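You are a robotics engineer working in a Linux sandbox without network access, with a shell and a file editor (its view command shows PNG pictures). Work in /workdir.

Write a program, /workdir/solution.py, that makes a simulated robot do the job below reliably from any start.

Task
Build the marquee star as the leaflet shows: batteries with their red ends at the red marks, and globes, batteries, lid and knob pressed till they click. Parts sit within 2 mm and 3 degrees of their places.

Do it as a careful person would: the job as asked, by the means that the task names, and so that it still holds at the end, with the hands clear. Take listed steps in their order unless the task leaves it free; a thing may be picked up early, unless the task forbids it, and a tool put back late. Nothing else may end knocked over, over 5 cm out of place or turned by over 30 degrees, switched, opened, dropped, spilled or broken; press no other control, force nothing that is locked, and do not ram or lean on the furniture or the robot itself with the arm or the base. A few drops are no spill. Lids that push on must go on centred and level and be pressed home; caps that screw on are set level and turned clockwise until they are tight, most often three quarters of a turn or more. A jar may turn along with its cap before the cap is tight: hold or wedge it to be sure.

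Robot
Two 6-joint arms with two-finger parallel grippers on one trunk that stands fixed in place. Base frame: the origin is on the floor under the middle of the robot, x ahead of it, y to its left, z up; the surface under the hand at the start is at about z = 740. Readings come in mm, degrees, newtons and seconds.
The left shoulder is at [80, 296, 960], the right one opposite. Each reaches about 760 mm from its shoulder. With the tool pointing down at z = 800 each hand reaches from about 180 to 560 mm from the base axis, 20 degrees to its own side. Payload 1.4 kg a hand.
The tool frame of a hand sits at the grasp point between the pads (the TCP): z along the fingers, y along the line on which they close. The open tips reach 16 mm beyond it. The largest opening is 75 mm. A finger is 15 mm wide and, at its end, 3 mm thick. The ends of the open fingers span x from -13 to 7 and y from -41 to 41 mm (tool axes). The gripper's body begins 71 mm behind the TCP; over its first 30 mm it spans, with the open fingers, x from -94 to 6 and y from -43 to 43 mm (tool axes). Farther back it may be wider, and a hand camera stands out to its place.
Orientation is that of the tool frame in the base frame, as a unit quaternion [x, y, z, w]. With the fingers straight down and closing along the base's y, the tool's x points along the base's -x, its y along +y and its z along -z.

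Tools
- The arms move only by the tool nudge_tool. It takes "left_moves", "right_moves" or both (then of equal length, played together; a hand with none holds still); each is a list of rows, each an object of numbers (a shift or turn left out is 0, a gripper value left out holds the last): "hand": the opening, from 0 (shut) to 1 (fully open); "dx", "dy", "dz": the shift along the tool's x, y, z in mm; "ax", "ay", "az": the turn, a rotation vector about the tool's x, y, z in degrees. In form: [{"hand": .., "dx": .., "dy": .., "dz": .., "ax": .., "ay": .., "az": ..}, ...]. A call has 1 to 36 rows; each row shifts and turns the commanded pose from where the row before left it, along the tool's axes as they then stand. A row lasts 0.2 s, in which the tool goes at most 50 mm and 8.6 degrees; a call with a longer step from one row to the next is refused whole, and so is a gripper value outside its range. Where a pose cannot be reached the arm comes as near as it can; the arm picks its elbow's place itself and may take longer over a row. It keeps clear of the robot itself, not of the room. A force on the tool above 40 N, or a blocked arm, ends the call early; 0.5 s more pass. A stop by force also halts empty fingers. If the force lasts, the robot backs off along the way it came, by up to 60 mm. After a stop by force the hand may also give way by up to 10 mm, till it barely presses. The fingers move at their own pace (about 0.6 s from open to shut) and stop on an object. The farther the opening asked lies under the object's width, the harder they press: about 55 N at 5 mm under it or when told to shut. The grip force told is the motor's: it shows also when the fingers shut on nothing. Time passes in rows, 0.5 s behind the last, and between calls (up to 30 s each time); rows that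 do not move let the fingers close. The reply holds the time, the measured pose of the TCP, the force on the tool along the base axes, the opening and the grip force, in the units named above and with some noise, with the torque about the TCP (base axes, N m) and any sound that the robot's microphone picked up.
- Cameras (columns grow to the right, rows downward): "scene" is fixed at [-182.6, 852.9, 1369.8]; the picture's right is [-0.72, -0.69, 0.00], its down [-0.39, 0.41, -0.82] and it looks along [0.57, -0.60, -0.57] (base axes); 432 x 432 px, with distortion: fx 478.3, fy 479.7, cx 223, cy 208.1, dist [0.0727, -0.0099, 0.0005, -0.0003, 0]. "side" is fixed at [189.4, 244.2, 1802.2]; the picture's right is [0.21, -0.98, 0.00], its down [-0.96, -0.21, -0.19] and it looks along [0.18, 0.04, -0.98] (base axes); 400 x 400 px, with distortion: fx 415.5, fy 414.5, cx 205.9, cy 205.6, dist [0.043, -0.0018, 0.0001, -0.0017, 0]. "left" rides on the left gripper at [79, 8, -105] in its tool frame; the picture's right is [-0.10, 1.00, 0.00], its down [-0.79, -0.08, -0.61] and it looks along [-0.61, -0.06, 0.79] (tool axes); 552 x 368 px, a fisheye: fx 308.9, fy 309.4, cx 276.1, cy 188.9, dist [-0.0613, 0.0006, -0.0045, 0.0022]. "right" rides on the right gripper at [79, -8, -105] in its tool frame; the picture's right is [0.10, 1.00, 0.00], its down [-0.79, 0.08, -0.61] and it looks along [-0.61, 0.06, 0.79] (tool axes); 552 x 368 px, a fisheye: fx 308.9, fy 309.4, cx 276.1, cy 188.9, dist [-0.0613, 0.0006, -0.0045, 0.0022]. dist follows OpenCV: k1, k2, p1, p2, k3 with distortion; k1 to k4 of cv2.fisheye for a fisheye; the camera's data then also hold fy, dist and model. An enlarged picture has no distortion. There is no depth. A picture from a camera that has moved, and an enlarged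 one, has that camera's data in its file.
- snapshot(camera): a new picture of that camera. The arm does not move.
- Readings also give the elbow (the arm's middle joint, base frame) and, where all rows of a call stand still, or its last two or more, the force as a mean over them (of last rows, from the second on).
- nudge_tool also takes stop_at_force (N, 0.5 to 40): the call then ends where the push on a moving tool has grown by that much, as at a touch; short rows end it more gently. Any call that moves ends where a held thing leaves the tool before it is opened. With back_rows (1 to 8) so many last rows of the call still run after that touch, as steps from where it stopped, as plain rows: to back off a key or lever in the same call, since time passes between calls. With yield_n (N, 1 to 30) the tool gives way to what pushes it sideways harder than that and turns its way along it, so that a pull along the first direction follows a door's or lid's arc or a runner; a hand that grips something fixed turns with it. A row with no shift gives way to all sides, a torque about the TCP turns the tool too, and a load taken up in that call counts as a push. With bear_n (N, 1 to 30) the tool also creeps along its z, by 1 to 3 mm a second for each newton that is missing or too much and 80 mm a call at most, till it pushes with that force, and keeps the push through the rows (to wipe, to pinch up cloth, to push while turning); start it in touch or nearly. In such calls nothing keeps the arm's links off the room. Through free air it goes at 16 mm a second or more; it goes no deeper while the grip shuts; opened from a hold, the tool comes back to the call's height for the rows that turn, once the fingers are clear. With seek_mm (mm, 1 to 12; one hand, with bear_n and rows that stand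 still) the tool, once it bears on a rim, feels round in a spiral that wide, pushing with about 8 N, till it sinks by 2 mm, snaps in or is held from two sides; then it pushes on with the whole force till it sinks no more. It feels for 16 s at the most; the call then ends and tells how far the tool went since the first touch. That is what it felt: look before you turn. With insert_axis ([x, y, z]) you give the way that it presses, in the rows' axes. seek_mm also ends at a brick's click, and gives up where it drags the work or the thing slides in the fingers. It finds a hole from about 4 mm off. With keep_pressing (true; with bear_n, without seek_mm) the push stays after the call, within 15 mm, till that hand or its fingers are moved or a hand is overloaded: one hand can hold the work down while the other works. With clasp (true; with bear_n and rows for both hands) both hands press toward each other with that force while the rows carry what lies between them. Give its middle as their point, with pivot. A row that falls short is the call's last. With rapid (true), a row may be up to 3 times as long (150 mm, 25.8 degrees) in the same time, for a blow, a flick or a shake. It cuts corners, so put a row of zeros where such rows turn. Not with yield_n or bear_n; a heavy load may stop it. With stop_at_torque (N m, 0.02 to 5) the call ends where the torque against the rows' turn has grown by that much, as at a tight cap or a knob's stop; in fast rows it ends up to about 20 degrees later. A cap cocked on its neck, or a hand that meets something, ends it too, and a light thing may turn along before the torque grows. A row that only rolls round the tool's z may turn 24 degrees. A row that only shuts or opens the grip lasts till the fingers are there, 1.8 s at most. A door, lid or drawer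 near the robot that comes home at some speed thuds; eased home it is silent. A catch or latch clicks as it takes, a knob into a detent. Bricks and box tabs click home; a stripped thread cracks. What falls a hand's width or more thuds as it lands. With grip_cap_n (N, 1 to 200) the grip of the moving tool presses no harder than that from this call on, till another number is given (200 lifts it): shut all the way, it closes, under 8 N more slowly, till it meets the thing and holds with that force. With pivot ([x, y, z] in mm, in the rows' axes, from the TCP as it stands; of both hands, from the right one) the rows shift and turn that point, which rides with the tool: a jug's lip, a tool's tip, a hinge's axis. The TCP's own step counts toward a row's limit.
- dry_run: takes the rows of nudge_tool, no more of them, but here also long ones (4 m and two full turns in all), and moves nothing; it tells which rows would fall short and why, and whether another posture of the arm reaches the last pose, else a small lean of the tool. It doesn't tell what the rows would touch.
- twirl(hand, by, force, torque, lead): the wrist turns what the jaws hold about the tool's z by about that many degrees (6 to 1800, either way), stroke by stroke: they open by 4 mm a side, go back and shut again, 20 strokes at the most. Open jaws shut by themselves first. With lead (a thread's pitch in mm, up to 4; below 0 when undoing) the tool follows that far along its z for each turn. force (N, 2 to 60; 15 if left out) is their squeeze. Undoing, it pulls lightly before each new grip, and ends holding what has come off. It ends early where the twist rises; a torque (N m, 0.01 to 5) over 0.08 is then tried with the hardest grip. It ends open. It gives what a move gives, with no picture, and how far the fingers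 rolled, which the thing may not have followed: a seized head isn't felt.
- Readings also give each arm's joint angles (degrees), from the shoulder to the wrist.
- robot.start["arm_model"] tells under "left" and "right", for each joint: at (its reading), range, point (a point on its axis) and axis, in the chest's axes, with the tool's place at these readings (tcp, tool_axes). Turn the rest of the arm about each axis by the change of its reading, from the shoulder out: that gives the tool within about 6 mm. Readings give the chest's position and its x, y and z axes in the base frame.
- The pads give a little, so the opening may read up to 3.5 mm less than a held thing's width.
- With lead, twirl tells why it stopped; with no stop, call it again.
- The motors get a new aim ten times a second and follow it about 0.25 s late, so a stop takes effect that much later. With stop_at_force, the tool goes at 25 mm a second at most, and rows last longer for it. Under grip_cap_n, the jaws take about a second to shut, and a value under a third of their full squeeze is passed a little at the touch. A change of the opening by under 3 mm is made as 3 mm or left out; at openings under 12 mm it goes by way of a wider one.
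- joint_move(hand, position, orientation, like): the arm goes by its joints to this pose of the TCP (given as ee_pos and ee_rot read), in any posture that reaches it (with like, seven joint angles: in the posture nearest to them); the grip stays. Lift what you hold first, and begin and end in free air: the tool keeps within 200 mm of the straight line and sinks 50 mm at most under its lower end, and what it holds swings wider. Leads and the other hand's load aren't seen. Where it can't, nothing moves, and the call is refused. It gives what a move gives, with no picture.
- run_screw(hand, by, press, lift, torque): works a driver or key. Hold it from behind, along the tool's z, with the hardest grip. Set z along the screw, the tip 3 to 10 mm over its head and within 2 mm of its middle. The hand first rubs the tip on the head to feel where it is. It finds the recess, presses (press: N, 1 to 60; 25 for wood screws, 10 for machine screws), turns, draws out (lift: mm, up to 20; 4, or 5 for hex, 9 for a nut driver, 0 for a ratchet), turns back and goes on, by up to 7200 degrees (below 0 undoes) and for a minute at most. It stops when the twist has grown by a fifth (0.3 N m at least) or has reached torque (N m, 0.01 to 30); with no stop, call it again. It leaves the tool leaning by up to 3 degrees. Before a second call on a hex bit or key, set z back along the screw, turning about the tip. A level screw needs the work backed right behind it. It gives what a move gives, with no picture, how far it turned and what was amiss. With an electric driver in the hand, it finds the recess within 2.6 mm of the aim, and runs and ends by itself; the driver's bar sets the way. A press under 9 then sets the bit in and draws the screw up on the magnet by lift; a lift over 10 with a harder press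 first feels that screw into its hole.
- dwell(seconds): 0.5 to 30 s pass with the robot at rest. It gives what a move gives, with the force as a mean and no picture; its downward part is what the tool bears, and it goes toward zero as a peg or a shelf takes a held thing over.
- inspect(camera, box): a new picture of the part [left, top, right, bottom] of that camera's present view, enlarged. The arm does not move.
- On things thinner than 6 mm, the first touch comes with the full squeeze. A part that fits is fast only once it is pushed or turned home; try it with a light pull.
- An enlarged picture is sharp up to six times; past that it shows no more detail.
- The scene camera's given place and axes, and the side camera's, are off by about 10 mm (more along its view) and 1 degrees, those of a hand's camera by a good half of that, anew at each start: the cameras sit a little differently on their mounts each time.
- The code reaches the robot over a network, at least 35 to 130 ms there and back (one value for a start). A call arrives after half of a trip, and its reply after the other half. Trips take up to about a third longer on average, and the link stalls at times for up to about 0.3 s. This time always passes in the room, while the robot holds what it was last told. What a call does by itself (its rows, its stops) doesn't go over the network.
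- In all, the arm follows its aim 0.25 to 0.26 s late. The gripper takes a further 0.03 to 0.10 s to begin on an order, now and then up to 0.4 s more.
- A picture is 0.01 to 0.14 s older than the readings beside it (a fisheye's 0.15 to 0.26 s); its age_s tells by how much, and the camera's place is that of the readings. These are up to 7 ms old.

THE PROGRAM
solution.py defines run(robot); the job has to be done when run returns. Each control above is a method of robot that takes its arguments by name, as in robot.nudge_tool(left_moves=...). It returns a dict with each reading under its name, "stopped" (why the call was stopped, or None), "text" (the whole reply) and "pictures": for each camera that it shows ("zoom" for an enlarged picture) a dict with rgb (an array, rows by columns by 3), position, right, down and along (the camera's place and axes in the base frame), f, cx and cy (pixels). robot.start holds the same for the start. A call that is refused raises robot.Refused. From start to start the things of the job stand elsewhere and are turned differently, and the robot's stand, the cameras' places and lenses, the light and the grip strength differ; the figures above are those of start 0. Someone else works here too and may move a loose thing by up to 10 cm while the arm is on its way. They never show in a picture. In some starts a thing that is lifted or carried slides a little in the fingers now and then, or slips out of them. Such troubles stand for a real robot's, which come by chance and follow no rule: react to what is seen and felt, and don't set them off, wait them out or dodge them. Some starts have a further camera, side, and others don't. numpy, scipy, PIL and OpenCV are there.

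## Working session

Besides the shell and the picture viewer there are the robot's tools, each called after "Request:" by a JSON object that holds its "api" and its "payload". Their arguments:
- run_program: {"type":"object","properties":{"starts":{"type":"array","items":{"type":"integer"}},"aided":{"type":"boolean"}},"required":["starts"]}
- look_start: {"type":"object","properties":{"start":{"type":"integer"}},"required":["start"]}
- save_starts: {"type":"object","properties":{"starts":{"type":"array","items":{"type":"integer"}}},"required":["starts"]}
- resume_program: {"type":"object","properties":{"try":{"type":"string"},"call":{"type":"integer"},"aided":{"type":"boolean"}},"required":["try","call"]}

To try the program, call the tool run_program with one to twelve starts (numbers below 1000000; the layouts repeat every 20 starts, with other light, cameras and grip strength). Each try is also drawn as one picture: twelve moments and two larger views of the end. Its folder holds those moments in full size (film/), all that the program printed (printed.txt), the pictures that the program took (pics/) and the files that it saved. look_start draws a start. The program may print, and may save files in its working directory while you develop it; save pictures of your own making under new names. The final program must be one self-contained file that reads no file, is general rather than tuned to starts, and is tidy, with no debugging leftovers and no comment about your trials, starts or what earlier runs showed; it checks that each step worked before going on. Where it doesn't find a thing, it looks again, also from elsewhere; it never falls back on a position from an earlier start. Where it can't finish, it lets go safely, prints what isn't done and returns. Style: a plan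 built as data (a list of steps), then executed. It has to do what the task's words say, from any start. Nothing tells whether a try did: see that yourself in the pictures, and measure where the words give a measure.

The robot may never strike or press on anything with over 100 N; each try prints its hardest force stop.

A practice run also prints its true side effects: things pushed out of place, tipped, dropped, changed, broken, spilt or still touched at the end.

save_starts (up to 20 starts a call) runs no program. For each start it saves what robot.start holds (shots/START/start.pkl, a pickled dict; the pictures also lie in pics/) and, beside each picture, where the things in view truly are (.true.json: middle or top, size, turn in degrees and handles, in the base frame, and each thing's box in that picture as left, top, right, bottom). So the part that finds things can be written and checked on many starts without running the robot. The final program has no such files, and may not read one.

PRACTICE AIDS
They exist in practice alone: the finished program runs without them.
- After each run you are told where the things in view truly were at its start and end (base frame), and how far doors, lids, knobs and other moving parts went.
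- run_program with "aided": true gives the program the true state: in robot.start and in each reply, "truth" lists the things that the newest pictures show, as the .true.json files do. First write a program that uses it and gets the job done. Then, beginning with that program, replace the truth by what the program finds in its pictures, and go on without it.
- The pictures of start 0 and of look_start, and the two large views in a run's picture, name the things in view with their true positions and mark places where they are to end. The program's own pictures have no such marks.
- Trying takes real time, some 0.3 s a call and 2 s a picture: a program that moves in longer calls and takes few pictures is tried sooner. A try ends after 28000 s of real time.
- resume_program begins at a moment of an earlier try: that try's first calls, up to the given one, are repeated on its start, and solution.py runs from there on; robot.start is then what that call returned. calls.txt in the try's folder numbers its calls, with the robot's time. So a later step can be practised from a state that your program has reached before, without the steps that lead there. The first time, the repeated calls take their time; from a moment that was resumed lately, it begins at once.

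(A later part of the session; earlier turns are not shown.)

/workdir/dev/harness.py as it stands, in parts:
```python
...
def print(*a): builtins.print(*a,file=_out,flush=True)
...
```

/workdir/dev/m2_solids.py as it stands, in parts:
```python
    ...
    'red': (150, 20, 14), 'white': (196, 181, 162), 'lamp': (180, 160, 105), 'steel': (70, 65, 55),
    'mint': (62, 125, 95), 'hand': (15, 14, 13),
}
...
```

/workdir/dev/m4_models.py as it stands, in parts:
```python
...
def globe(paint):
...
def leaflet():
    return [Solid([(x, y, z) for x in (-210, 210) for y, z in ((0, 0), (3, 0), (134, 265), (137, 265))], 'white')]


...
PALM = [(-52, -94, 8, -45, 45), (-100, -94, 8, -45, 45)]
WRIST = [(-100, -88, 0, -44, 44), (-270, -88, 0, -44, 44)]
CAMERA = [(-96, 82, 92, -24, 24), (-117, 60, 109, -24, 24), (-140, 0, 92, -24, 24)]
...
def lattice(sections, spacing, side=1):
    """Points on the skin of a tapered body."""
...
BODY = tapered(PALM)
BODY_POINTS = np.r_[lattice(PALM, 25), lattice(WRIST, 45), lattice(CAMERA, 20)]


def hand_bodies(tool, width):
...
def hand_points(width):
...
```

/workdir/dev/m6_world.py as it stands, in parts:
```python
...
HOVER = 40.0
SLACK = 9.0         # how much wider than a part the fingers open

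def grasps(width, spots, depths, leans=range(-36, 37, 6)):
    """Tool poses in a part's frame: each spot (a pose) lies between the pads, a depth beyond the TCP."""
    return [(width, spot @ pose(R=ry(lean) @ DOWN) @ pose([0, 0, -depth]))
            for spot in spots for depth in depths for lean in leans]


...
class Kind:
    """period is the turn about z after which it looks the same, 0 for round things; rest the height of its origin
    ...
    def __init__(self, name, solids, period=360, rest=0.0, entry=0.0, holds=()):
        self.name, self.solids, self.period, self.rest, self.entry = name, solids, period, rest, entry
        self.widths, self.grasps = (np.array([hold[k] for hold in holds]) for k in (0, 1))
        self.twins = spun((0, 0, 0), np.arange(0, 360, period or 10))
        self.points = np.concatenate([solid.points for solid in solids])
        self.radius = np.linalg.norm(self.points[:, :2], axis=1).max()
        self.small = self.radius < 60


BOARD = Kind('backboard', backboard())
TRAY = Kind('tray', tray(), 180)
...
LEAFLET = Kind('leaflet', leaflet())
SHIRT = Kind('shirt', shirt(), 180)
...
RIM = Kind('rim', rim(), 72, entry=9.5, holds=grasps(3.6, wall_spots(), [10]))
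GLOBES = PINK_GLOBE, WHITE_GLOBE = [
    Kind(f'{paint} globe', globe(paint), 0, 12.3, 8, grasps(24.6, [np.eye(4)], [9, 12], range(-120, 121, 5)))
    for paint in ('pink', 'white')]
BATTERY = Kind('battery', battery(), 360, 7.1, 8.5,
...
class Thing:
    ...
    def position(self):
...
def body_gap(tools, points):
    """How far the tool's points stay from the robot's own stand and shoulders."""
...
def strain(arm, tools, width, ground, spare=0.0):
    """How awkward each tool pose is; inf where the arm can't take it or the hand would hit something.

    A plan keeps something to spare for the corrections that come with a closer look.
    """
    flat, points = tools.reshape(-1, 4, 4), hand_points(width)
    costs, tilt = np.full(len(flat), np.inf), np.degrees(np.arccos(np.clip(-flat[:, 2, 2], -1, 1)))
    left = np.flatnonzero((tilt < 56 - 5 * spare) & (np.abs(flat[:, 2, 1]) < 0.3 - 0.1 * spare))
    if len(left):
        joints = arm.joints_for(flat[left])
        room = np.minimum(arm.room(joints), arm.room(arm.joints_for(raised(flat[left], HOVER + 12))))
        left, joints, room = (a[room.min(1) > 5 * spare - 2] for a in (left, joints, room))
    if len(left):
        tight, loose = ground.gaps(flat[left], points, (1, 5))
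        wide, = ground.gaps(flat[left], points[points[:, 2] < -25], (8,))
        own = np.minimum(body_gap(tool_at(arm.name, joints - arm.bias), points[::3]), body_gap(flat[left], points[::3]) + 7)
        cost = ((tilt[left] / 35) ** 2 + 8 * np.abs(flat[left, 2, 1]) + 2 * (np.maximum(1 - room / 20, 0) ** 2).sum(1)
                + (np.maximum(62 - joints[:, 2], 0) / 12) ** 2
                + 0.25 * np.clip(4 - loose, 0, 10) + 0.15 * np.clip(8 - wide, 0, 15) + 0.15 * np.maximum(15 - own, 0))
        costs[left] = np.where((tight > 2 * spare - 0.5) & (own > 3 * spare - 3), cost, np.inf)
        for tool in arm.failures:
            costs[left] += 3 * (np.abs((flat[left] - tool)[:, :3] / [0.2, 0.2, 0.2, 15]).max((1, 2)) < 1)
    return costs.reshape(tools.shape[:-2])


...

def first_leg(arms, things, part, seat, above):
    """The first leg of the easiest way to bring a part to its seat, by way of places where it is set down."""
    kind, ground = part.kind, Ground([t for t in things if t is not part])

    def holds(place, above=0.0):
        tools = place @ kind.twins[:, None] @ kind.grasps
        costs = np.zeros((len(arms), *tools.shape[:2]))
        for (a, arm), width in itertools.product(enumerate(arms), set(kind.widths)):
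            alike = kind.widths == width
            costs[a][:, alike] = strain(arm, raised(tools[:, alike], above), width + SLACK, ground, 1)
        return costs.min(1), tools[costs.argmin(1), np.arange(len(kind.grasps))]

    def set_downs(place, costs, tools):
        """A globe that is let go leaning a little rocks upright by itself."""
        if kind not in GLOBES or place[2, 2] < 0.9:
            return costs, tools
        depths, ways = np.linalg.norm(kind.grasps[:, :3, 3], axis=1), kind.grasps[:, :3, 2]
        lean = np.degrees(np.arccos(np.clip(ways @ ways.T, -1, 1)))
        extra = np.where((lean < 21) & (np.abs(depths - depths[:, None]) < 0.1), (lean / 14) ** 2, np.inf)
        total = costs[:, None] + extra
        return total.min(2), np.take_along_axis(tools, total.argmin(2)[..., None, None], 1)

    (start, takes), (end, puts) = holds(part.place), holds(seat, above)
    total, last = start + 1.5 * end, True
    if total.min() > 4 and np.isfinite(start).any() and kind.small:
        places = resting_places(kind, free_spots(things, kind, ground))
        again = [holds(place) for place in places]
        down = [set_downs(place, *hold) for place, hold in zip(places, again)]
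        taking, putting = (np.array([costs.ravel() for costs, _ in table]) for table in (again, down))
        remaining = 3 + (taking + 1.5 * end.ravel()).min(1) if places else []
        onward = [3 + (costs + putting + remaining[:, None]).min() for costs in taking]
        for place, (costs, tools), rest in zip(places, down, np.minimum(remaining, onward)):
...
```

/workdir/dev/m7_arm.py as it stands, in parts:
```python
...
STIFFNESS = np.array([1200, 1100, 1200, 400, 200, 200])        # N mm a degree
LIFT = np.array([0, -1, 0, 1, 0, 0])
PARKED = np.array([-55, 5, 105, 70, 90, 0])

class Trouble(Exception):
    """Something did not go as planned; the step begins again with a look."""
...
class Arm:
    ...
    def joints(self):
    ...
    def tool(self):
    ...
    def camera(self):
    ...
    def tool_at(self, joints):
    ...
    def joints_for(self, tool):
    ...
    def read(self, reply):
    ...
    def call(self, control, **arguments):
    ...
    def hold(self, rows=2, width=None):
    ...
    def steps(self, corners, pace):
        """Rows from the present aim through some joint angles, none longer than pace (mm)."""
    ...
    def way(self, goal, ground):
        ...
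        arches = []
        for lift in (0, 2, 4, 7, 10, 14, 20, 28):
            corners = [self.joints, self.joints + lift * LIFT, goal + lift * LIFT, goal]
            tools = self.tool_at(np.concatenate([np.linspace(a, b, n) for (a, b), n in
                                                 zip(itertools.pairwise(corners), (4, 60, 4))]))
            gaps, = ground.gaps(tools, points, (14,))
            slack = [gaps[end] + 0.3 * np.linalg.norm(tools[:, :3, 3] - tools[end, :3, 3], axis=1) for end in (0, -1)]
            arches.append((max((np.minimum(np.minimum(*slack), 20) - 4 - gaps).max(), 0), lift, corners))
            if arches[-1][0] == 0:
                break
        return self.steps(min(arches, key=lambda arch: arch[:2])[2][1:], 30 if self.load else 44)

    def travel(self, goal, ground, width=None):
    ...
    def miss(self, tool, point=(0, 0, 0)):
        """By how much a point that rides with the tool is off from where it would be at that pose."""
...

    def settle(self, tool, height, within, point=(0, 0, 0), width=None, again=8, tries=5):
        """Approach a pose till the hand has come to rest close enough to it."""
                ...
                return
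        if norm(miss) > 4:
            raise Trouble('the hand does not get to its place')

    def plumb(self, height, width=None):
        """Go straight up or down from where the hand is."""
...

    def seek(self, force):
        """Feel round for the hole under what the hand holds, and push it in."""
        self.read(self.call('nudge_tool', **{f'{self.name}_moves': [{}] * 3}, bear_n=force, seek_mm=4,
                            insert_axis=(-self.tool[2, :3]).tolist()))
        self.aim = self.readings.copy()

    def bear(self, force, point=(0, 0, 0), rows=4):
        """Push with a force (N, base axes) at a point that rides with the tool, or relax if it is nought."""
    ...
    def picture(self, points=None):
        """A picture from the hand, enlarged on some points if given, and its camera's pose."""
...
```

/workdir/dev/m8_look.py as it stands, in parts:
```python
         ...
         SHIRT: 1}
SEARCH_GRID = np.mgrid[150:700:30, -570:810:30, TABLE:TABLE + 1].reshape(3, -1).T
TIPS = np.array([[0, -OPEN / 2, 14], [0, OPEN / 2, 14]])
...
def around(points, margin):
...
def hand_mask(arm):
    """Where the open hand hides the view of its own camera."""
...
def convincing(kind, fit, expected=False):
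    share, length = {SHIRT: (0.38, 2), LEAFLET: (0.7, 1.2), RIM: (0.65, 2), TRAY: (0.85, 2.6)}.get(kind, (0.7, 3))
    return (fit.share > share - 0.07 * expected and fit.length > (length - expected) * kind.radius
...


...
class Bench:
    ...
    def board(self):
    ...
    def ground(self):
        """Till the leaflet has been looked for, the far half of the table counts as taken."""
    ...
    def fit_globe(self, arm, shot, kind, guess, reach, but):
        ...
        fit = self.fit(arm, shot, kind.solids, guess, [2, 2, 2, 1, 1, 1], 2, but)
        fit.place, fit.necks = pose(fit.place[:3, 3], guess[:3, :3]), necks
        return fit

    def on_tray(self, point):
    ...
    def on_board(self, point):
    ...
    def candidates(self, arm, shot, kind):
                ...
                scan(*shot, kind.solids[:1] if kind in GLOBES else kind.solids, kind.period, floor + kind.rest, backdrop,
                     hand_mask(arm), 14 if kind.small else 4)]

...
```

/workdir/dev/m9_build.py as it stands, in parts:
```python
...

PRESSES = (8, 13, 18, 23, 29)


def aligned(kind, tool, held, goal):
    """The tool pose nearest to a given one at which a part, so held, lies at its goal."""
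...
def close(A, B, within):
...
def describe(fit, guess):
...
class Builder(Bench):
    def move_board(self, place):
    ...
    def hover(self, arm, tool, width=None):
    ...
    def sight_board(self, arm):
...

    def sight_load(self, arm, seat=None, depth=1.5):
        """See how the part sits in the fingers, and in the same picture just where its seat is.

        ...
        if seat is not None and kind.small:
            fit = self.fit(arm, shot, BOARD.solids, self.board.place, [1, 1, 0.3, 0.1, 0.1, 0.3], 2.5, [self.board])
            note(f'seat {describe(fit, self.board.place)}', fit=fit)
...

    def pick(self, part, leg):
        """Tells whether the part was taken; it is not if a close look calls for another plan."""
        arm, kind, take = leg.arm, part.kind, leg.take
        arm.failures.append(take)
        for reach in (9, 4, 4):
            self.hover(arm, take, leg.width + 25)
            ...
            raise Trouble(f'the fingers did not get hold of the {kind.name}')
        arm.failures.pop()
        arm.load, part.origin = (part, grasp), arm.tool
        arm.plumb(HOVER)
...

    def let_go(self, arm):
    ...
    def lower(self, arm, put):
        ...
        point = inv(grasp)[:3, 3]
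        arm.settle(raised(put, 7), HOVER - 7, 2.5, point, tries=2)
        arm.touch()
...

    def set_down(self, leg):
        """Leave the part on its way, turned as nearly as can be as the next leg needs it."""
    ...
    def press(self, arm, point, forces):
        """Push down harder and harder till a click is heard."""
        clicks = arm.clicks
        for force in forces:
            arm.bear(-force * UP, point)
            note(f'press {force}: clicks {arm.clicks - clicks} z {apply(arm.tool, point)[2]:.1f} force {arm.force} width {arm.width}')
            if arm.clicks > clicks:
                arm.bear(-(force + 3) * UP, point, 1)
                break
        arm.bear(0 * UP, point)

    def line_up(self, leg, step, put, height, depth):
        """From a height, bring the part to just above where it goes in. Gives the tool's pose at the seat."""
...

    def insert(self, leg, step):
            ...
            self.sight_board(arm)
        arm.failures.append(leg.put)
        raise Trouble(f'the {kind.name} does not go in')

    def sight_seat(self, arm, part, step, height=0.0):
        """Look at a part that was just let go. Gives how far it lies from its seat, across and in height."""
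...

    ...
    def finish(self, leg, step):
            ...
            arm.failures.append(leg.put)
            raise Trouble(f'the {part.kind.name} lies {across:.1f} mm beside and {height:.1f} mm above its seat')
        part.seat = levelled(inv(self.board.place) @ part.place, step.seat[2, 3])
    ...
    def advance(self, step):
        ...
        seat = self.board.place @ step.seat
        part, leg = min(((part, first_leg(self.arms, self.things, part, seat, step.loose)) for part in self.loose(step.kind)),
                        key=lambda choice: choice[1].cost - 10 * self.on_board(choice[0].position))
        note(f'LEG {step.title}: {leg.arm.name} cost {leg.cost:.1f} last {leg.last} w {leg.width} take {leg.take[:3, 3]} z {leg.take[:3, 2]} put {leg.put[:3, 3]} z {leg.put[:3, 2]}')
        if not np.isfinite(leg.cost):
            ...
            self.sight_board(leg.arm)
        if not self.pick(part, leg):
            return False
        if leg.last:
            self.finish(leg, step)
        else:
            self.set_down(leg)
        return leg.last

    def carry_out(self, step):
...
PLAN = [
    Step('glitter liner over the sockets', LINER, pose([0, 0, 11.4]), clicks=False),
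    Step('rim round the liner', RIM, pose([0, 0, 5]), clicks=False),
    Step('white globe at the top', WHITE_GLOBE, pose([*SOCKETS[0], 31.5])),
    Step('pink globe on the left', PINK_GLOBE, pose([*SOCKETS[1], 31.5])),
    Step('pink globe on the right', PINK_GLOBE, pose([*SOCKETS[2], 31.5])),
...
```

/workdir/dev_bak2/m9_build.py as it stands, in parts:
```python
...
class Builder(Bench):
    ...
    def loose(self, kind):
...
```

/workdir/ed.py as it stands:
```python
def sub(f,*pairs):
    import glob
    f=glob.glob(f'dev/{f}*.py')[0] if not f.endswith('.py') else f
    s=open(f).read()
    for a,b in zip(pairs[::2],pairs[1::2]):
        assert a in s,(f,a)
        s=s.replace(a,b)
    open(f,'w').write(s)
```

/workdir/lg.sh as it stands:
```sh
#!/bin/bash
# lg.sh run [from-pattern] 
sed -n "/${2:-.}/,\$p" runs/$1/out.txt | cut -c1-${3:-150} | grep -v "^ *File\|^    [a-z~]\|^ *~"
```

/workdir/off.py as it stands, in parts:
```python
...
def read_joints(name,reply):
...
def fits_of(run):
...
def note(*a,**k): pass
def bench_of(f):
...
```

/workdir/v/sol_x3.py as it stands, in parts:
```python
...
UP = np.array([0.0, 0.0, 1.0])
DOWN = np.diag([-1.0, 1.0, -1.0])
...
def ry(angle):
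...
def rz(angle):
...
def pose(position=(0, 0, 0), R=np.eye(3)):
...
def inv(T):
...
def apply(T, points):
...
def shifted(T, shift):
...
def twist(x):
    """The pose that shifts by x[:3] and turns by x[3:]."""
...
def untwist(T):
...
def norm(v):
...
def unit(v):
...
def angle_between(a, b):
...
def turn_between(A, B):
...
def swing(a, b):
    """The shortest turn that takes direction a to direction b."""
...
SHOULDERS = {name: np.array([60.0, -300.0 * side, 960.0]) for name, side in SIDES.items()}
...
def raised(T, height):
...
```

```bash
cd /workdir && ./lg.sh 022_start2 "DONE 1" 190 | sed -n '3,7p;63,84p' | grep -v "neck\|settle [1-3]"; cat > tt.py <<'E'
import pickle,sys,numpy as np
L=[x for x in pickle.load(open(f'runs/{sys.argv[1]}/log.pkl','rb')) if x[0]!='fit']; last={}
for n,(name,kw,r) in enumerate(L,1):
    for t in r.get('truth') or []:
        if t['name'] in ('star backboard','globe tray','star tray','marquee leaflet') or 'shirt' in t['name'] and 0:
            v=np.r_[t['centre'],t['yaw'],t['tilt']]
            if t['name'] in last and np.abs(v-last[t['name']]).max()>=float(sys.argv[2]): print(n,t['name'],last[t['name']],'->',v); last[t['name']]=v
            last.setdefault(t['name'],v)
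E
for s in 0 1 2 3 4 6; do echo $s; python3 tt.py 022_start$s 4; done
```

```text
 121  235.0 LEG white globe at the top: left cost 4.0 last True w 24.6 take [ 477.58 -144.38  771.43] z [ 0.39 -0.42 -0.82] put [539.46  94.45 779.51] z [-0.04 -0.58 -0.82]
 123  244.4 sight white globe share 0.96 length 90 off [ 2.63  4.74  2.68  0.    0.   21.  ] at [ 484.66 -144.55  764.28] axis [0. 0. 1.] error -0.7 hue 0.08 [f061]
 123  244.4 take changes by [ 0.44  5.06 -2.75 -0.   -0.    0.  ] cost inf
 123  244.4 LEG white globe at the top: right cost 4.6 last True w 24.6 take [ 478.84 -147.14  769.96] z [ 0.65  0.29 -0.71] put [537.42  81.4  776.09] z [ 0.17  0.68 -0.71]
 167  378.9    touch 0.6 force [-1.   1.7  3.7]
 167  378.9 set down miss [0.59 1.31 8.13] force [-1.   1.7  3.7]
 169  383.9 LEG white globe at the top: left cost 1.9 last True w 24.6 take [460.79 -76.25 774.48] z [ 0.21 -0.37 -0.91] put [539.35  92.09 775.73] z [-0.05 -0.43 -0.9 ]
 172  400.0 sight white globe share 0.86 length 74 off [-2.23  4.35  8.92  0.    0.   24.  ] at [461.1  -76.3  772.52] axis [0. 0. 1.] error -8.9 hue 0.34 [f079]
 172  400.0 sight white globe share 0.91 length 75 off [-2.37  4.57  0.22  0.    0.   24.  ] at [460.96 -76.08 763.82] axis [0. 0. 1.] error -0.2 hue 0.17 [f080]
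 172  400.0 take changes by [ 4.66  0.23 -2.17  0.   -0.   -0.  ] cost 3.5
 173  404.4    settle 0 [-1.81  1.4  -1.91] turn 0.17
 175  409.1 gripped width 23.0 for 24.6 miss [ 1.13 -1.24  1.32] force [ 1.13 -0.21  2.52]
 176  411.6 lifted width 23.0 force [-0.5 -0.1 -2.2]
 178  415.7 board share 0.06 length 1159 off [ 2.49  0.38  0.27  0.03  0.01 -0.33] [f081]
 179  415.7 board widely share 0.61 length 1266 off [127.19 -19.78   0.03   0.06  -0.6  -54.27] [f082]
white globe at the top: the backboard is not where it was
 182  426.3    settle 0 [ 0.94 -0.51  3.65] turn 0.65
 183  427.9    touch 1.7 force [-0.1  1.3  4.2]
 183  427.9 set down miss [ 0.83 -0.52  8.98] force [-0.1  1.3  4.2]
 187  435.0 board share 0.07 length 1653 off [ 0.1  -3.53  0.54 -0.23 -0.03  0.91] [f083]
 188  435.0 board widely share 0.59 length 1322 off [124.48 -18.93   0.59  -0.03  -0.44 -54.22] [f084]
 190  441.3 board share 0.05 length 1779 off [ 4.8  -2.57 -0.5   0.02 -0.01 -1.21] [f085]
 191  441.3 board widely share 0.51 length 1888 off [134.16 -18.91   8.35  -1.17   0.35 -54.26] [f086]
0
176 star backboard [445. 291. 751. -96.   0.] -> [ 438.  269.  751. -101.    0.]
1
2
152 star backboard [458.  93. 751. -94.   0.] -> [452.  86. 751. -98.   0.]
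153 star backboard [452.  86. 751. -98.   0.] -> [ 442.  -12.  751. -148.    0.]
153 globe tray [ 447. -183.  749.  -86.    0.] -> [ 432. -259.  749.  -94.    0.]
3
4
539 star backboard [446. 240. 751. -90.   0.] -> [443. 234. 751. -87.   0.]
543 star backboard [443. 234. 751. -87.   0.] -> [436. 226. 757. -87.   3.]
544 star backboard [436. 226. 757. -87.   3.] -> [496. -60. 764. -54.   5.]
544 globe tray [432. -74. 749. -88.   0.] -> [ 413. -181.  749. -102.    0.]
545 star backboard [496. -60. 764. -54.   5.] -> [499. -46. 764. -46.   3.]
548 star backboard [499. -46. 764. -46.   3.] -> [482. -50. 764. -44.   6.]
549 star backboard [482. -50. 764. -44.   6.] -> [482. -40. 763. -37.   4.]
552 star backboard [482. -40. 763. -37.   4.] -> [466. -44. 766. -37.   7.]
553 star backboard [466. -44. 766. -37.   7.] -> [481. -41. 763. -37.   4.]
556 star backboard [481. -41. 763. -37.   4.] -> [467. -45. 766. -36.   7.]
557 star backboard [467. -45. 766. -36.   7.] -> [476. -40. 763. -35.   4.]
558 star backboard [476. -40. 763. -35.   4.] -> [473. -37. 765. -31.   4.]
560 star backboard [473. -37. 765. -31.   4.] -> [460. -45. 767. -34.   8.]
561 star backboard [460. -45. 767. -34.   8.] -> [473. -38. 763. -32.   4.]
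564 star backboard [473. -38. 763. -32.   4.] -> [459. -44. 766. -33.   7.]
565 star backboard [459. -44. 766. -33.   7.] -> [473. -39. 763. -33.   4.]
566 star backboard [473. -39. 763. -33.   4.] -> [469. -37. 765. -29.   4.]
568 star backboard [469. -37. 765. -29.   4.] -> [456. -45. 767. -31.   8.]
569 star backboard [456. -45. 767. -31.   8.] -> [475. -39. 764. -33.   4.]
572 star backboard [475. -39. 764. -33.   4.] -> [460. -44. 766. -33.   7.]
573 star backboard [460. -44. 766. -33.   7.] -> [472. -39. 764. -33.   4.]
574 star backboard [472. -39. 764. -33.   4.] -> [468. -36. 765. -29.   4.]
576 star backboard [468. -36. 765. -29.   4.] -> [457. -44. 767. -32.   8.]
577 star backboard [457. -44. 767. -32.   8.] -> [474. -39. 764. -33.   4.]
580 star backboard [474. -39. 764. -33.   4.] -> [458. -45. 767. -32.   8.]
581 star backboard [458. -45. 767. -32.   8.] -> [473. -38. 764. -33.   4.]
584 star backboard [473. -38. 764. -33.   4.] -> [461. -44. 766. -33.   7.]
585 star backboard [461. -44. 766. -33.   7.] -> [478. -40. 763. -35.   4.]
588 star backboard [478. -40. 763. -35.   4.] -> [462. -44. 766. -34.   8.]
589 star backboard [462. -44. 766. -34.   8.] -> [479. -39. 764. -35.   4.]
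592 star backboard [479. -39. 764. -35.   4.] -> [465. -44. 766. -35.   7.]
593 star backboard [465. -44. 766. -35.   7.] -> [476. -40. 764. -34.   4.]
596 star backboard [476. -40. 764. -34.   4.] -> [461. -44. 766. -34.   7.]
597 star backboard [461. -44. 766. -34.   7.] -> [472. -40. 763. -32.   4.]
600 star backboard [472. -40. 763. -32.   4.] -> [456. -44. 766. -32.   8.]
601 star backboard [456. -44. 766. -32.   8.] -> [475. -38. 763. -33.   4.]
6
151 star backboard [511.  83. 751. -85.   0.] -> [510.  64. 751. -94.   0.]
279 star backboard [510.  64. 751. -94.   0.] -> [504.  66. 751. -92.   0.]
284 star backboard [504.  66. 751. -92.   0.] -> [496.  68. 751. -91.   0.]
420 star backboard [496.  68. 751. -91.   0.] -> [490.  62. 751. -95.   0.]
```

```bash
cd /workdir && cat > te2.py <<'E'
exec(open('off.py').read())
for run in sorted(glob.glob(f'runs/{sys.argv[1]}*')):
    run=run[5:]; F=fits_of(run); out=[]
    for n,f in F.items():
        t=f['text']
        if (t.startswith('held') and 'globe' in t) or (t.startswith('slipped') and 'globe' in prev):
            P=f['place']; c=[x for x in f['truth'] if 'globe' in x['name'] and 'tray' not in x['name'] and norm(np.array(x['centre'])-P[:3,3])<12]
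            sh=t.split('share ')[1][:4]
            if c: out.append(f"{'S' if t[0]=='s' else ''}{n}:{sh[1:]} {angle_between(P[:3,2],UP):.0f}/{c[0]['tilt']}")
        prev=t
    print(run,' | '.join(out))
E
python3 te2.py 022
```

```text
022_start0 59:.84 1/1 | 61:.75 2/2 | 65:.90 18/18 | 69:.92 1/1 | 71:.72 1/1 | 72:.61 1/0 | S73:.63 1/0 | 75:.69 2/1 | 80:.87 1/1 | 82:.71 1/1 | 83:.63 1/0 | S84:.65 1/0 | 85:.70 2/2 | 88:.94 90/88 | 91:.88 11/10 | 119:.87 2/2 | 121:.75 1/1 | 123:.88 90/91 | 139:.78 11/11 | 143:.88 1/1 | 145:.64 3/2 | S146:.65 4/2 | 148:.68 1/1
022_start1 69:.91 15/15 | 72:.88 1/0 | 74:.84 1/1 | 78:.92 1/1 | 80:.77 1/2 | 85:.92 1/1 | 87:.69 1/0 | 90:.91 14/14 | 93:.83 0/0 | 95:.74 0/1 | 97:.72 0/1 | 100:.87 22/23 | 103:.70 1/1 | 105:.47 0/1 | S106:.54 23/1 | 108:.51 1/2 | S109:.51 23/2
022_start2 65:.88 2/1 | 67:.86 2/1 | 69:.80 1/3 | 71:.80 1/4 | 74:.90 5/10 | 77:.55 3/21 | S78:.77 20/21
022_start3 60:.58 91/92 | S61:.71 96/92 | 64:.82 1/0 | 66:.86 1/1 | 69:.92 15/12 | 72:.88 1/1 | 74:.72 1/1 | 76:.92 92/91
022_start4 77:.41 93/85 | S78:.65 111/85 | 81:.83 15/15 | 85:.88 1/1 | 87:.76 1/2 | 92:.83 2/1 | 94:.81 0/2 | 99:.95 89/90 | 101:.90 11/11 | 105:.88 1/1 | 107:.76 0/1 | 125:.81 1/1 | 127:.83 2/0 | 129:.81 1/3 | 131:.81 4/4 | 139:.62 89/88 | S140:.66 88/88 | 142:.73 10/7 | 146:.92 0/1 | 148:.78 0/1
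022_start6 63:.88 1/0 | 65:.80 6/1 | 67:.69 3/5 | 69:.76 1/2 | 72:.68 4/5 | 81:.31 2/1 | S82:.35 32/1 | 92:.91 84/81 | 94:.68 10/8 | 97:.84 1/1 | 99:.64 1/3 | S100:.65 2/3 | 102:.66 1/2 | 105:.66 3/1 | 109:.79 1/2 | 111:.59 1/3 | S112:.64 3/3 | 114:.60 1/4 | S115:.66 5/4 | 119:.88 91/91 | 122:.93 11/10 | 125:.89 1/1 | 127:.62 1/1 | S128:.63 1/1 | 130:.59 0/2 | S131:.61 0/2 | 134:.87 89/90 | 136:.89 10/9 | 139:.76 1/0 | 141:.58 1/1 | S142:.57 3/1 | 144:.53 5/1 | S145:.53 5/1 | 149:.70 1/1 | 151:.60 4/1 | S152:.62 2/1 | 154:.55 1/5 | S155:.59 4/5 | 158:.78 20/23 | 161:.87 1/0 | 163:.68 2/1 | 165:.67 0/1
```

```bash
cd /workdir && cat > tq.py <<'E'
exec(open('off.py').read())
L=[x for x in pickle.load(open('runs/022_start0/log.pkl','rb')) if x[0]!='fit']
pts=hand_points(23)
def parts(T): return [round(float(body_gap(T[None],p)[0]),1) for p in (lattice(PALM,25),lattice(WRIST,45),lattice(CAMERA,20),pts[::3])]
for n in (366,380,394,408,421):
    name,kw,r=L[n-1]; q0=read_joints('left',L[n-2][2]); q=read_joints('left',r); C=tool_at('left',q0); print(n,len(kw['left_moves']),'from',q0,parts(C),'to',q,parts(tool_at('left',q)))
    if n==366:
      for i,row in enumerate(kw['left_moves'][:14]):
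        C=C@twist([row.get(k,0) for k in('dx','dy','dz','ax','ay','az')]); print('  ',i+1,C[:3,3],joints_for('left',C),parts(C),'cam',apply(C,[85,0,-115]))
E
python3 tq.py
```

```text
366 36 from [ 47.59  22.98 129.89  33.31 142.01  95.4 ] [68.2, 49.6, 24.2, 25.4] to [ 47.68  22.98 129.99  32.51 140.32  76.  ] [64.7, 48.2, -1.5, -1.3]
   1 [317.83 173.65 798.67] [ 47.33  23.78 129.88  33.19 141.94  95.11] [68.0, 49.9, 23.7, 24.8] cam [218.32  71.   801.97]
   2 [313.61 175.33 797.95] [ 47.41  23.66 130.04  32.98 141.33  89.75] [65.7, 48.2, 14.7, 15.5] cam [208.6   78.42 803.46]
   3 [309.6  177.14 797.53] [ 47.49  23.54 130.2   32.77 140.72  84.4 ] [63.9, 47.1, 6.5, 7.0] cam [199.49  86.27 805.76]
   4 [305.82 179.06 797.38] [ 47.58  23.43 130.35  32.56 140.1   79.04] [62.7, 46.4, -0.8, -0.6] cam [191.07  94.5  808.85]
   5 [302.3  181.09 797.5 ] [ 47.66  23.31 130.51  32.35 139.49  73.68] [62.0, 46.3, -7.3, -7.3] cam [183.43 103.05 812.67]
   6 [299.05 183.19 797.86] [ 47.74  23.19 130.67  32.14 138.88  68.33] [61.9, 47.5, -13.5, -13.5] cam [176.62 111.86 817.17]
   7 [296.11 185.34 798.45] [ 47.83  23.08 130.83  31.93 138.27  62.97] [62.4, 51.6, -18.6, -18.6] cam [170.72 120.86 822.31]
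   8 [293.49 187.53 799.24] [ 47.91  22.96 130.98  31.73 137.66  57.62] [63.4, 51.1, -22.4, -22.4] cam [165.78 129.98 828.02]
   9 [291.2  189.71 800.21] [ 48.    22.84 131.14  31.52 137.05  52.26] [65.0, 45.9, -24.3, -24.3] cam [161.84 139.14 834.23]
   10 [289.26 191.88 801.35] [ 48.08  22.73 131.3   31.31 136.43  46.9 ] [67.0, 43.6, -23.7, -17.0] cam [158.93 148.29 840.88]
   11 [287.68 194.   802.62] [ 48.16  22.61 131.45  31.1  135.82  41.55] [69.6, 44.9, -25.3, -10.0] cam [157.08 157.33 847.9 ]
   12 [286.45 196.05 804.01] [ 48.25  22.49 131.61  30.89 135.21  36.19] [66.7, 46.5, -26.7, -1.2] cam [156.31 166.19 855.2 ]
   13 [285.59 198.01 805.48] [ 48.33  22.38 131.77  30.68 134.6   30.83] [62.4, 48.4, -18.2, -3.0] cam [156.62 174.8  862.73]
   14 [285.09 199.84 807.01] [ 48.41  22.26 131.93  30.47 133.99  25.48] [58.7, 45.3, -15.0, 2.4] cam [158.   183.09 870.4 ]
380 36 from [ 44.37  22.3  127.27  35.98 136.61  94.4 ] [77.6, 62.5, 35.0, 35.7] to [ 44.72  22.24 128.32  34.29 134.87  69.9 ] [71.9, 59.1, -1.7, -1.7]
394 36 from [ 44.14  23.   125.99  35.99 136.78  94.2 ] [82.9, 67.6, 40.7, 41.4] to [ 44.72  22.46 127.27  34.4  134.5   64.4 ] [76.5, 63.8, -2.6, -2.6]
408 36 from [ 44.12  21.29 128.47  31.89 136.8   90.1 ] [81.3, 65.0, 35.5, 36.2] to [ 44.68  21.21 129.4   30.79 134.8   63.6 ] [75.8, 61.9, -1.9, -1.9]
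421 36 from [ 45.91  23.41 126.31  34.71 139.79  93.1 ] [81.3, 63.9, 36.7, 37.7] to [ 46.53  23.23 127.1   33.68 137.57  65.31] [75.6, 60.7, -1.6, -1.6]
```

```bash
cd /workdir && cp -r dev dev_bak3 && python3 - <<'E'
exec(open('ed.py').read())
# --- models / vision
sub('m2',"'mint': (62, 125, 95), 'hand': (15, 14, 13),","'mint': (62, 125, 95), 'hand': (15, 14, 13), 'paper': (212, 198, 180),")
sub('m4',"(137, 265))], 'white')]","(137, 265))], 'paper')]",
"BODY_POINTS = np.r_[lattice(PALM, 25), lattice(WRIST, 45), lattice(CAMERA, 20)]\n",
"BODY_POINTS = np.r_[lattice(PALM, 25), lattice(WRIST, 45), lattice(CAMERA, 20)]\nSIGHT_LINE = np.linspace([79, 0, -105], [12, 0, 20], 16)\n")
# --- planner
sub('m6','''def grasps(width, spots, depths, leans=range(-36, 37, 6)):
    """Tool poses in a part's frame: each spot (a pose) lies between the pads, a depth beyond the TCP."""
    return [(width, spot @ pose(R=ry(lean) @ DOWN) @ pose([0, 0, -depth]))
            for spot in spots for depth in depths for lean in leans]
''','''def grasps(width, spots, depths, leans=range(-36, 37, 6), skews=(0,)):
    """Tool poses in a part's frame: each spot (a pose) lies between the pads, a depth beyond the TCP.

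    Each comes with the part's width there and what it costs beyond a plain grasp.
    """
    return [(width, spot @ pose(R=ry(lean) @ DOWN @ rz(skew)) @ pose([0, 0, -depth]), abs(skew) / 12 + (abs(lean) > 120))
            for spot in spots for depth in depths for lean in leans for skew in skews]
''',
"self.widths, self.grasps = (np.array([hold[k] for hold in holds]) for k in (0, 1))","self.widths, self.grasps, self.costs = (np.array([hold[k] for hold in holds]) for k in range(3))",
"    Kind(f'{paint} globe', globe(paint), 0, 12.3, 8, grasps(24.6, [np.eye(4)], [9, 12], range(-120, 121, 5)))\n",
"    Kind(f'{paint} globe', globe(paint), 0, 12.3, 8, grasps(24.6, [np.eye(4)], [9, 12], range(-180, 180, 5))\n         + grasps(24.6, [np.eye(4)], [12], [-130, -110, -90, -70, -50, 50, 70, 90, 110, 130], (-30, -15, 15, 30)))\n",
'''        own = np.minimum(body_gap(tool_at(arm.name, joints - arm.bias), points[::3]), body_gap(flat[left], points[::3]) + 7)
''','''        own = np.min([body_gap(tool_at(arm.name, joints - arm.bias), points[::3]), body_gap(flat[left], points[::3]) + 7,
                      body_gap(flat[left], SIGHT_LINE) - 4], 0)
        steep = flat[left, 2, :3] @ unit(SIGHT_LINE[0] - SIGHT_LINE[-1])
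''',
"                + (np.maximum(62 - joints[:, 2], 0) / 12) ** 2\n","                + (np.maximum(70 - joints[:, 2], 0) / 13) ** 2 + 9 * np.maximum(0.55 - steep, 0) ** 2\n",
"def first_leg(arms, things, part, seat, above):","def first_leg(arms, things, part, seat, above, spare):",
"        costs = np.zeros((len(arms), *tools.shape[:2]))\n","        costs = np.tile(kind.costs / 2, (len(arms), len(kind.twins), 1))\n",
"costs[a][:, alike] = strain(arm, raised(tools[:, alike], above), width + SLACK, ground, 1)","costs[a][:, alike] += strain(arm, raised(tools[:, alike], above), width + SLACK, ground, spare)",
"depths, ways = np.linalg.norm(kind.grasps[:, :3, 3], axis=1), kind.grasps[:, :3, 2]","depths, ways = np.linalg.norm(kind.grasps[:, :3, 3], axis=1), kind.grasps[:, 2, :3]",
"if total.min() > 4 and","if total.min() > 3.5 and")
# --- arm
sub('m7',"LIFT = np.array([0, -1, 0, 1, 0, 0])\n",
"ARCHES = [size * np.array(way) for size in (0, 2, 4, 7, 10, 14, 20, 28) for way in ([0, -1, 0, 1, 0, 0], [0, 0, -1.5, 1.5, 0, 0])]\n",
'''        for lift in (0, 2, 4, 7, 10, 14, 20, 28):
            corners = [self.joints, self.joints + lift * LIFT, goal + lift * LIFT, goal]
            tools = self.tool_at(np.concatenate([np.linspace(a, b, n) for (a, b), n in
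                                                 zip(itertools.pairwise(corners), (4, 60, 4))]))
            gaps, = ground.gaps(tools, points, (14,))
            slack = [gaps[end] + 0.3 * np.linalg.norm(tools[:, :3, 3] - tools[end, :3, 3], axis=1) for end in (0, -1)]
            arches.append((max((np.minimum(np.minimum(*slack), 20) - 4 - gaps).max(), 0), lift, corners))
            if arches[-1][0] == 0:
                break
        return self.steps(min(arches, key=lambda arch: arch[:2])[2][1:], 30 if self.load else 44)
''','''        for arch in ARCHES[1:]:
            corners = [self.joints, self.joints + arch, goal + arch, goal]
            path = np.concatenate([np.linspace(a, b, n) for (a, b), n in zip(itertools.pairwise(corners), (4, 60, 4))])
            tools, room = self.tool_at(path), self.room(path).min(1)
            gaps, = ground.gaps(tools, points, (14,))
            slack = [gaps[end] + 0.3 * np.linalg.norm(tools[:, :3, 3] - tools[end, :3, 3], axis=1) for end in (0, -1)]
            own = body_gap(tool_at(self.name, path - self.bias), points[::3])
            faults = [(np.minimum(np.minimum(*slack), 20) - 4 - gaps).max(), min(own[0], own[-1], 14) - 3 - own.min(),
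                      5 * (min(room[0], room[-1], 0) - 1 - room.min())]
            arches.append((np.maximum(faults, 0).sum(), corners))
            if arches[-1][0] == 0:
                break
        return self.steps(min(arches, key=lambda arch: arch[0])[1][1:], 30 if self.load else 44)
''',
"width=None, again=8, tries=5):","width=None, again=8, tries=5, limit=4):","        if norm(miss) > 4:","        if norm(miss) > limit:",
'''    def seek(self, force):
        """Feel round for the hole under what the hand holds, and push it in."""
        self.read(self.call('nudge_tool', **{f'{self.name}_moves': [{}] * 3}, bear_n=force, seek_mm=4,
                            insert_axis=(-self.tool[2, :3]).tolist()))
        self.aim = self.readings.copy()

''','')
# --- looking
sub('m8',"share, length = {SHIRT: (0.38, 2), LEAFLET: (0.7, 1.2), RIM: (0.65, 2), TRAY: (0.85, 2.6)}.get(kind, (0.7, 3))",
"share, length = {SHIRT: (0.38, 2), LEAFLET: (0.7, 1.2), RIM: (0.65, 2), TRAY: (0.85, 2.6),\n                     WHITE_GLOBE: (0.76, 3)}.get(kind, (0.7, 3))",
"        fit.place, fit.necks = pose(fit.place[:3, 3], guess[:3, :3]), necks\n",
"        fit.place, fit.necks = pose(fit.place[:3, 3], guess[:3, :3]), necks\n        fit.share = max(fit.share, (fit.share + ball.share) / 2)\n",
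"                     hand_mask(arm), 14 if kind.small else 4)]","                     hand_mask(arm), 14 if kind.small else 4) if place[0, 3] > NEAR_EDGE]",
"SEARCH_GRID = np","NEAR_EDGE = 165.0\nSEARCH_GRID = np")
E
python3 - <<'E'
exec(open('/workdir/ed.py').read())
import os; os.chdir('/workdir')
s=open('dev/m9_build.py').read()
a=s.index("    def sight_load("); b=s.index("    def pick(")
s=s[:a]+'''    def sight_load(self, arm, seat=None, again=False):
        """See how the part sits in the fingers, and in the same picture just where its seat is.

        Its distance from the camera is hard to see. Where it doesn't stand out, it is taken to sit as it did.
        """
        part, _ = arm.load
        kind, guess = part.kind, part.place
        points = apply(guess, kind.points)
        shot = arm.picture(around(points if seat is None else np.r_[points, apply(self.board.place @ seat, kind.points)], 6))
        axes = swing(arm.tool[:3, 2], guess[:3, 3] - arm.camera[:3, 3]) @ arm.tool[:3, :3]
        spread = [1, 0.6, 0.3, 1, 2, 1] if again and kind.small else [1.5, 0.6, 1.5, 2, 5, 2]
        fit = self.fit(arm, shot, kind.solids, guess, spread, 5, [part], axes)
        note(f'held {kind.name} {describe(fit, guess)} in tool {(inv(arm.tool) @ fit.place)[:3, 3]}', fit=fit)
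        if fit.share < 0.65:
            pads = arm.tool @ pose([0, 0, 11])
            slipped = max((self.fit(arm, shot, kind.solids, raised(pads @ pose(R=ry(angle)) @ inv(pads) @ guess, -drop),
                                    [4, 1, 3, 4, 12, 4], 6, [part], axes) for angle in (-20, 0, 20) for drop in (0, 6)),
                          key=lambda fit: fit.support)
            note(f'slipped? {describe(slipped, guess)}', fit=slipped)
            fit = slipped if slipped.share > max(fit.share + 0.15, 0.68) else fit
        if fit.share > 0.5:
            part.place, arm.load = fit.place, (part, inv(fit.place) @ arm.tool)
        if seat is not None and kind.small:
            fit = self.fit(arm, shot, BOARD.solids, self.board.place, [1, 1, 0.3, 0.1, 0.1, 0.3], 2.5, [self.board], axes)
            note(f'seat {describe(fit, self.board.place)}', fit=fit)
            if fit.share > 0.65:
                self.move_board(fit.place)

'''.replace("2.5, [self.board], axes)","2.5, [self.board])")+s[b:]
a=s.index("    def line_up("); b=s.index("    def sight_seat(")
s=s[:a]+'''    def line_up(self, leg, step, put, attempt):
        """Bring the part to just above where it goes in. Gives the tool's pose at the seat, and the part's foot.

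        The farther the arm reaches, the more it drifts outward on its way down, so it aims short by as much.
        """
        arm, kind, clear = leg.arm, step.kind, step.kind.entry + 4
        out, away = ((put[:3, 3] - origin) * [1, 1, 0] for origin in (SHOULDERS[arm.name], apply(put, SIGHT_LINE[0])))
        lead = unit(away) * DEPTH_GUESSES[attempt] * (not kind.period) - unit(out) * np.clip((norm(out) - 330) / 230, -0.3, 1)
        for look in range(4):
            self.sight_load(arm, step.seat, look > 0)
            held = inv(arm.load[1])
            planned, put = put, aligned(kind, put, held, shifted(self.board.place @ step.seat, lead))
            foot = apply(held, [0, 0, kind.points[:, 2].min()])
            cost = strain(arm, raised(put, step.loose), leg.width + SLACK, self.ground())
            note(f'put changes by {untwist(inv(planned) @ put)} cost {cost:.1f} miss {arm.miss(put, foot)} turn {turn_between(arm.tool, put):.1f} lead {lead}')
            if np.isinf(cost) and not close(leg.put, put, 7):
                raise Trouble(f'the {kind.name} sits awkwardly in the hand')
            if look and norm(arm.miss(put, foot)[:2]) < 0.5 + 0.3 * look and turn_between(arm.tool, put) < 1.5:
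                break
            arm.settle(raised(put, clear), 8 if look or attempt else HOVER - clear, 0.7, foot, limit=6)
        return put, foot

    def insert(self, leg, step):
        """Bring the part home; if it comes to rest on a rim, lift it and aim anew."""
        arm, put, kind, clicks = leg.arm, leg.put, step.kind, leg.arm.clicks
        self.hover(arm, put)
        for attempt in range(len(DEPTH_GUESSES)):
            self.sight_board(arm)
            put, foot = self.line_up(leg, step, put, attempt)
            arm.plumb(step.loose - arm.miss(put, foot)[2] - 4 * (not kind.small))
            note(f'down miss {arm.miss(put, foot)} force {arm.force}')
            if step.loose:
                return
            for force in (4, *PRESSES[:3 + attempt]) if step.clicks else (4,):
                arm.bear(-force * UP, foot, 2 if force == 4 else 4)
                height = arm.miss(put, foot)[2]
                note(f'bear {force} miss {arm.miss(put, foot)} force {arm.force}')
                if arm.clicks > clicks:
                    arm.bear(-(force + 3) * UP, foot, 1)
                if arm.clicks > clicks or height > kind.entry * (0.75 if force == 4 else 0.55):
                    break
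            arm.bear(0 * UP, foot)
            note(f'relaxed miss {arm.miss(put, foot)} force {arm.force}')
            if arm.clicks > clicks or (not step.clicks and (height < 0.4 * kind.entry or attempt > 1)):
                return
            arm.plumb(kind.entry + 10 - arm.miss(put, foot)[2])
        raise Trouble(f'the {kind.name} does not go in')

'''+s[b:]
open('dev/m9_build.py','w').write(s)
sub('m9',"PRESSES = (8, 13, 18, 23, 29)\n","PRESSES = (8, 13, 18, 23, 29)\nDEPTH_GUESSES = (-0.4, -1.2, 0.6, -2.0, 1.5, -0.4)      # where to aim in turn along the line of sight\n",
"        arm.settle(raised(put, 7), HOVER - 7, 2.5, point, tries=2)","        arm.settle(raised(put, 7), HOVER - 7, 2.5, point, tries=2, limit=np.inf)",
'''        clicks = arm.clicks
        self.insert(leg, step)
        self.let_go(arm)
''','''        clicks = arm.clicks
        try:
            self.insert(leg, step)
        except Trouble:
            if arm.clicks == clicks:
                raise
        self.let_go(arm)
''',
"            arm.failures.append(leg.put)\n            raise Trouble(f'the {part.kind.name} lies","            raise Trouble(f'the {part.kind.name} lies",
"        arm.failures.append(take)\n        for reach in (9, 4, 4):","        for reach in (9, 4, 4):",
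"        arm.failures.pop()\n        arm.load, part.origin","        arm.load, part.origin",
'''        part, leg = min(((part, first_leg(self.arms, self.things, part, seat, step.loose)) for part in self.loose(step.kind)),
                        key=lambda choice: choice[1].cost - 10 * self.on_board(choice[0].position))
''','''        for spare in (1, 0.3):
            legs = {part: first_leg(self.arms, self.things, part, seat, step.loose, spare) for part in self.loose(step.kind)}
            part = min(legs, key=lambda part: legs[part].cost - 10 * self.on_board(part.position))
            leg = legs[part]
            if np.isfinite(leg.cost):
                break
''',
'''        if not self.pick(part, leg):
            return False
        if leg.last:
            self.finish(leg, step)
        else:
            self.set_down(leg)
        return leg.last
''','''        leg.arm.failures.append(leg.take)
        if not self.pick(part, leg):
            return False
        leg.arm.failures[-1] = leg.put
        if leg.last:
            self.finish(leg, step)
        else:
            self.set_down(leg)
        leg.arm.failures.pop()
        return leg.last
''')
E
cat > tp.py <<'E'
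exec(open('off.py').read())
tilt=lambda T:round(angle_between(T[:3,2],-UP))
for f,i in (('022_start0/c6',6),('022_start6/c2',2),('022_start4/c6',6),('022_start1/c9',9),('022_start4/c11',11),('022_start2/c2',2),('022_start3/c2',2)):
    b=bench_of(f); step=PLAN[i]; seat=b.board.place@step.seat
    for a in b.arms: a.failures=[]
    for p in b.loose(step.kind):
        t0=time.time(); d=f'{f} {p.position.round()}: '
        for k in range(5):
            l=first_leg(b.arms,b.things,p,seat,step.loose,1)
            if not np.isfinite(l.cost): d+='FAIL'; break
            d+=f'{l.cost:.1f} {l.arm.name[0].upper()}{tilt(l.take)}>{tilt(l.put)} '; old=p.place if k==0 else old
            p.place=l.put@inv(l.grasp)
            if l.last: d+=f'J3 {l.arm.joints_for(l.put)[2]:.0f}'; break
            if p.kind in GLOBES and p.place[2,2]>0.9: p.place=pose(p.position)
        if k: p.place=old
        print(d,'%.1fs'%(time.time()-t0),flush=True)
E
python3 tp.py
```

```text
022_start0/c6 [559. -65. 755.]: FAIL 0.2s
022_start6/c2 [ 561. -116.  763.]: 9.1 R20>20 5.0 L30>30 J3 62 11.8s
022_start6/c2 [ 516. -139.  760.]: 15.5 R11>20 12.0 L40>35 5.0 L30>30 J3 62 18.8s
022_start6/c2 [ 30. 697. 750.]: FAIL 0.1s
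022_start4/c6 [ 535. -162.  753.]: FAIL 0.2s
022_start1/c9 [ 327. -120.  758.]: FAIL 2.0s
022_start4/c11 [ 448. -151.  743.]: 3.4 R0>0 0.0 L0>0 J3 116 1.6s
022_start2/c2 [ 500. -101.  757.]: FAIL 0.2s
022_start2/c2 [ 482. -149.  762.]: 5.4 L35>35 J3 64 6.2s
022_start2/c2 [ 559. -336.  751.]: 13.3 R35>40 4.6 L20>20 J3 70 13.4s
022_start3/c2 [ 558. -104.  760.]: 12.4 R17>20 8.8 L40>35 1.4 L25>25 J3 67 10.2s
022_start3/c2 [ 610. -107.  762.]: 14.5 R29>30 8.8 L40>35 1.4 L25>25 J3 67 9.8s
022_start3/c2 [ 566. -358.  754.]: 12.1 R24>15 8.9 R35>40 1.4 L25>25 J3 67 10.3s
```

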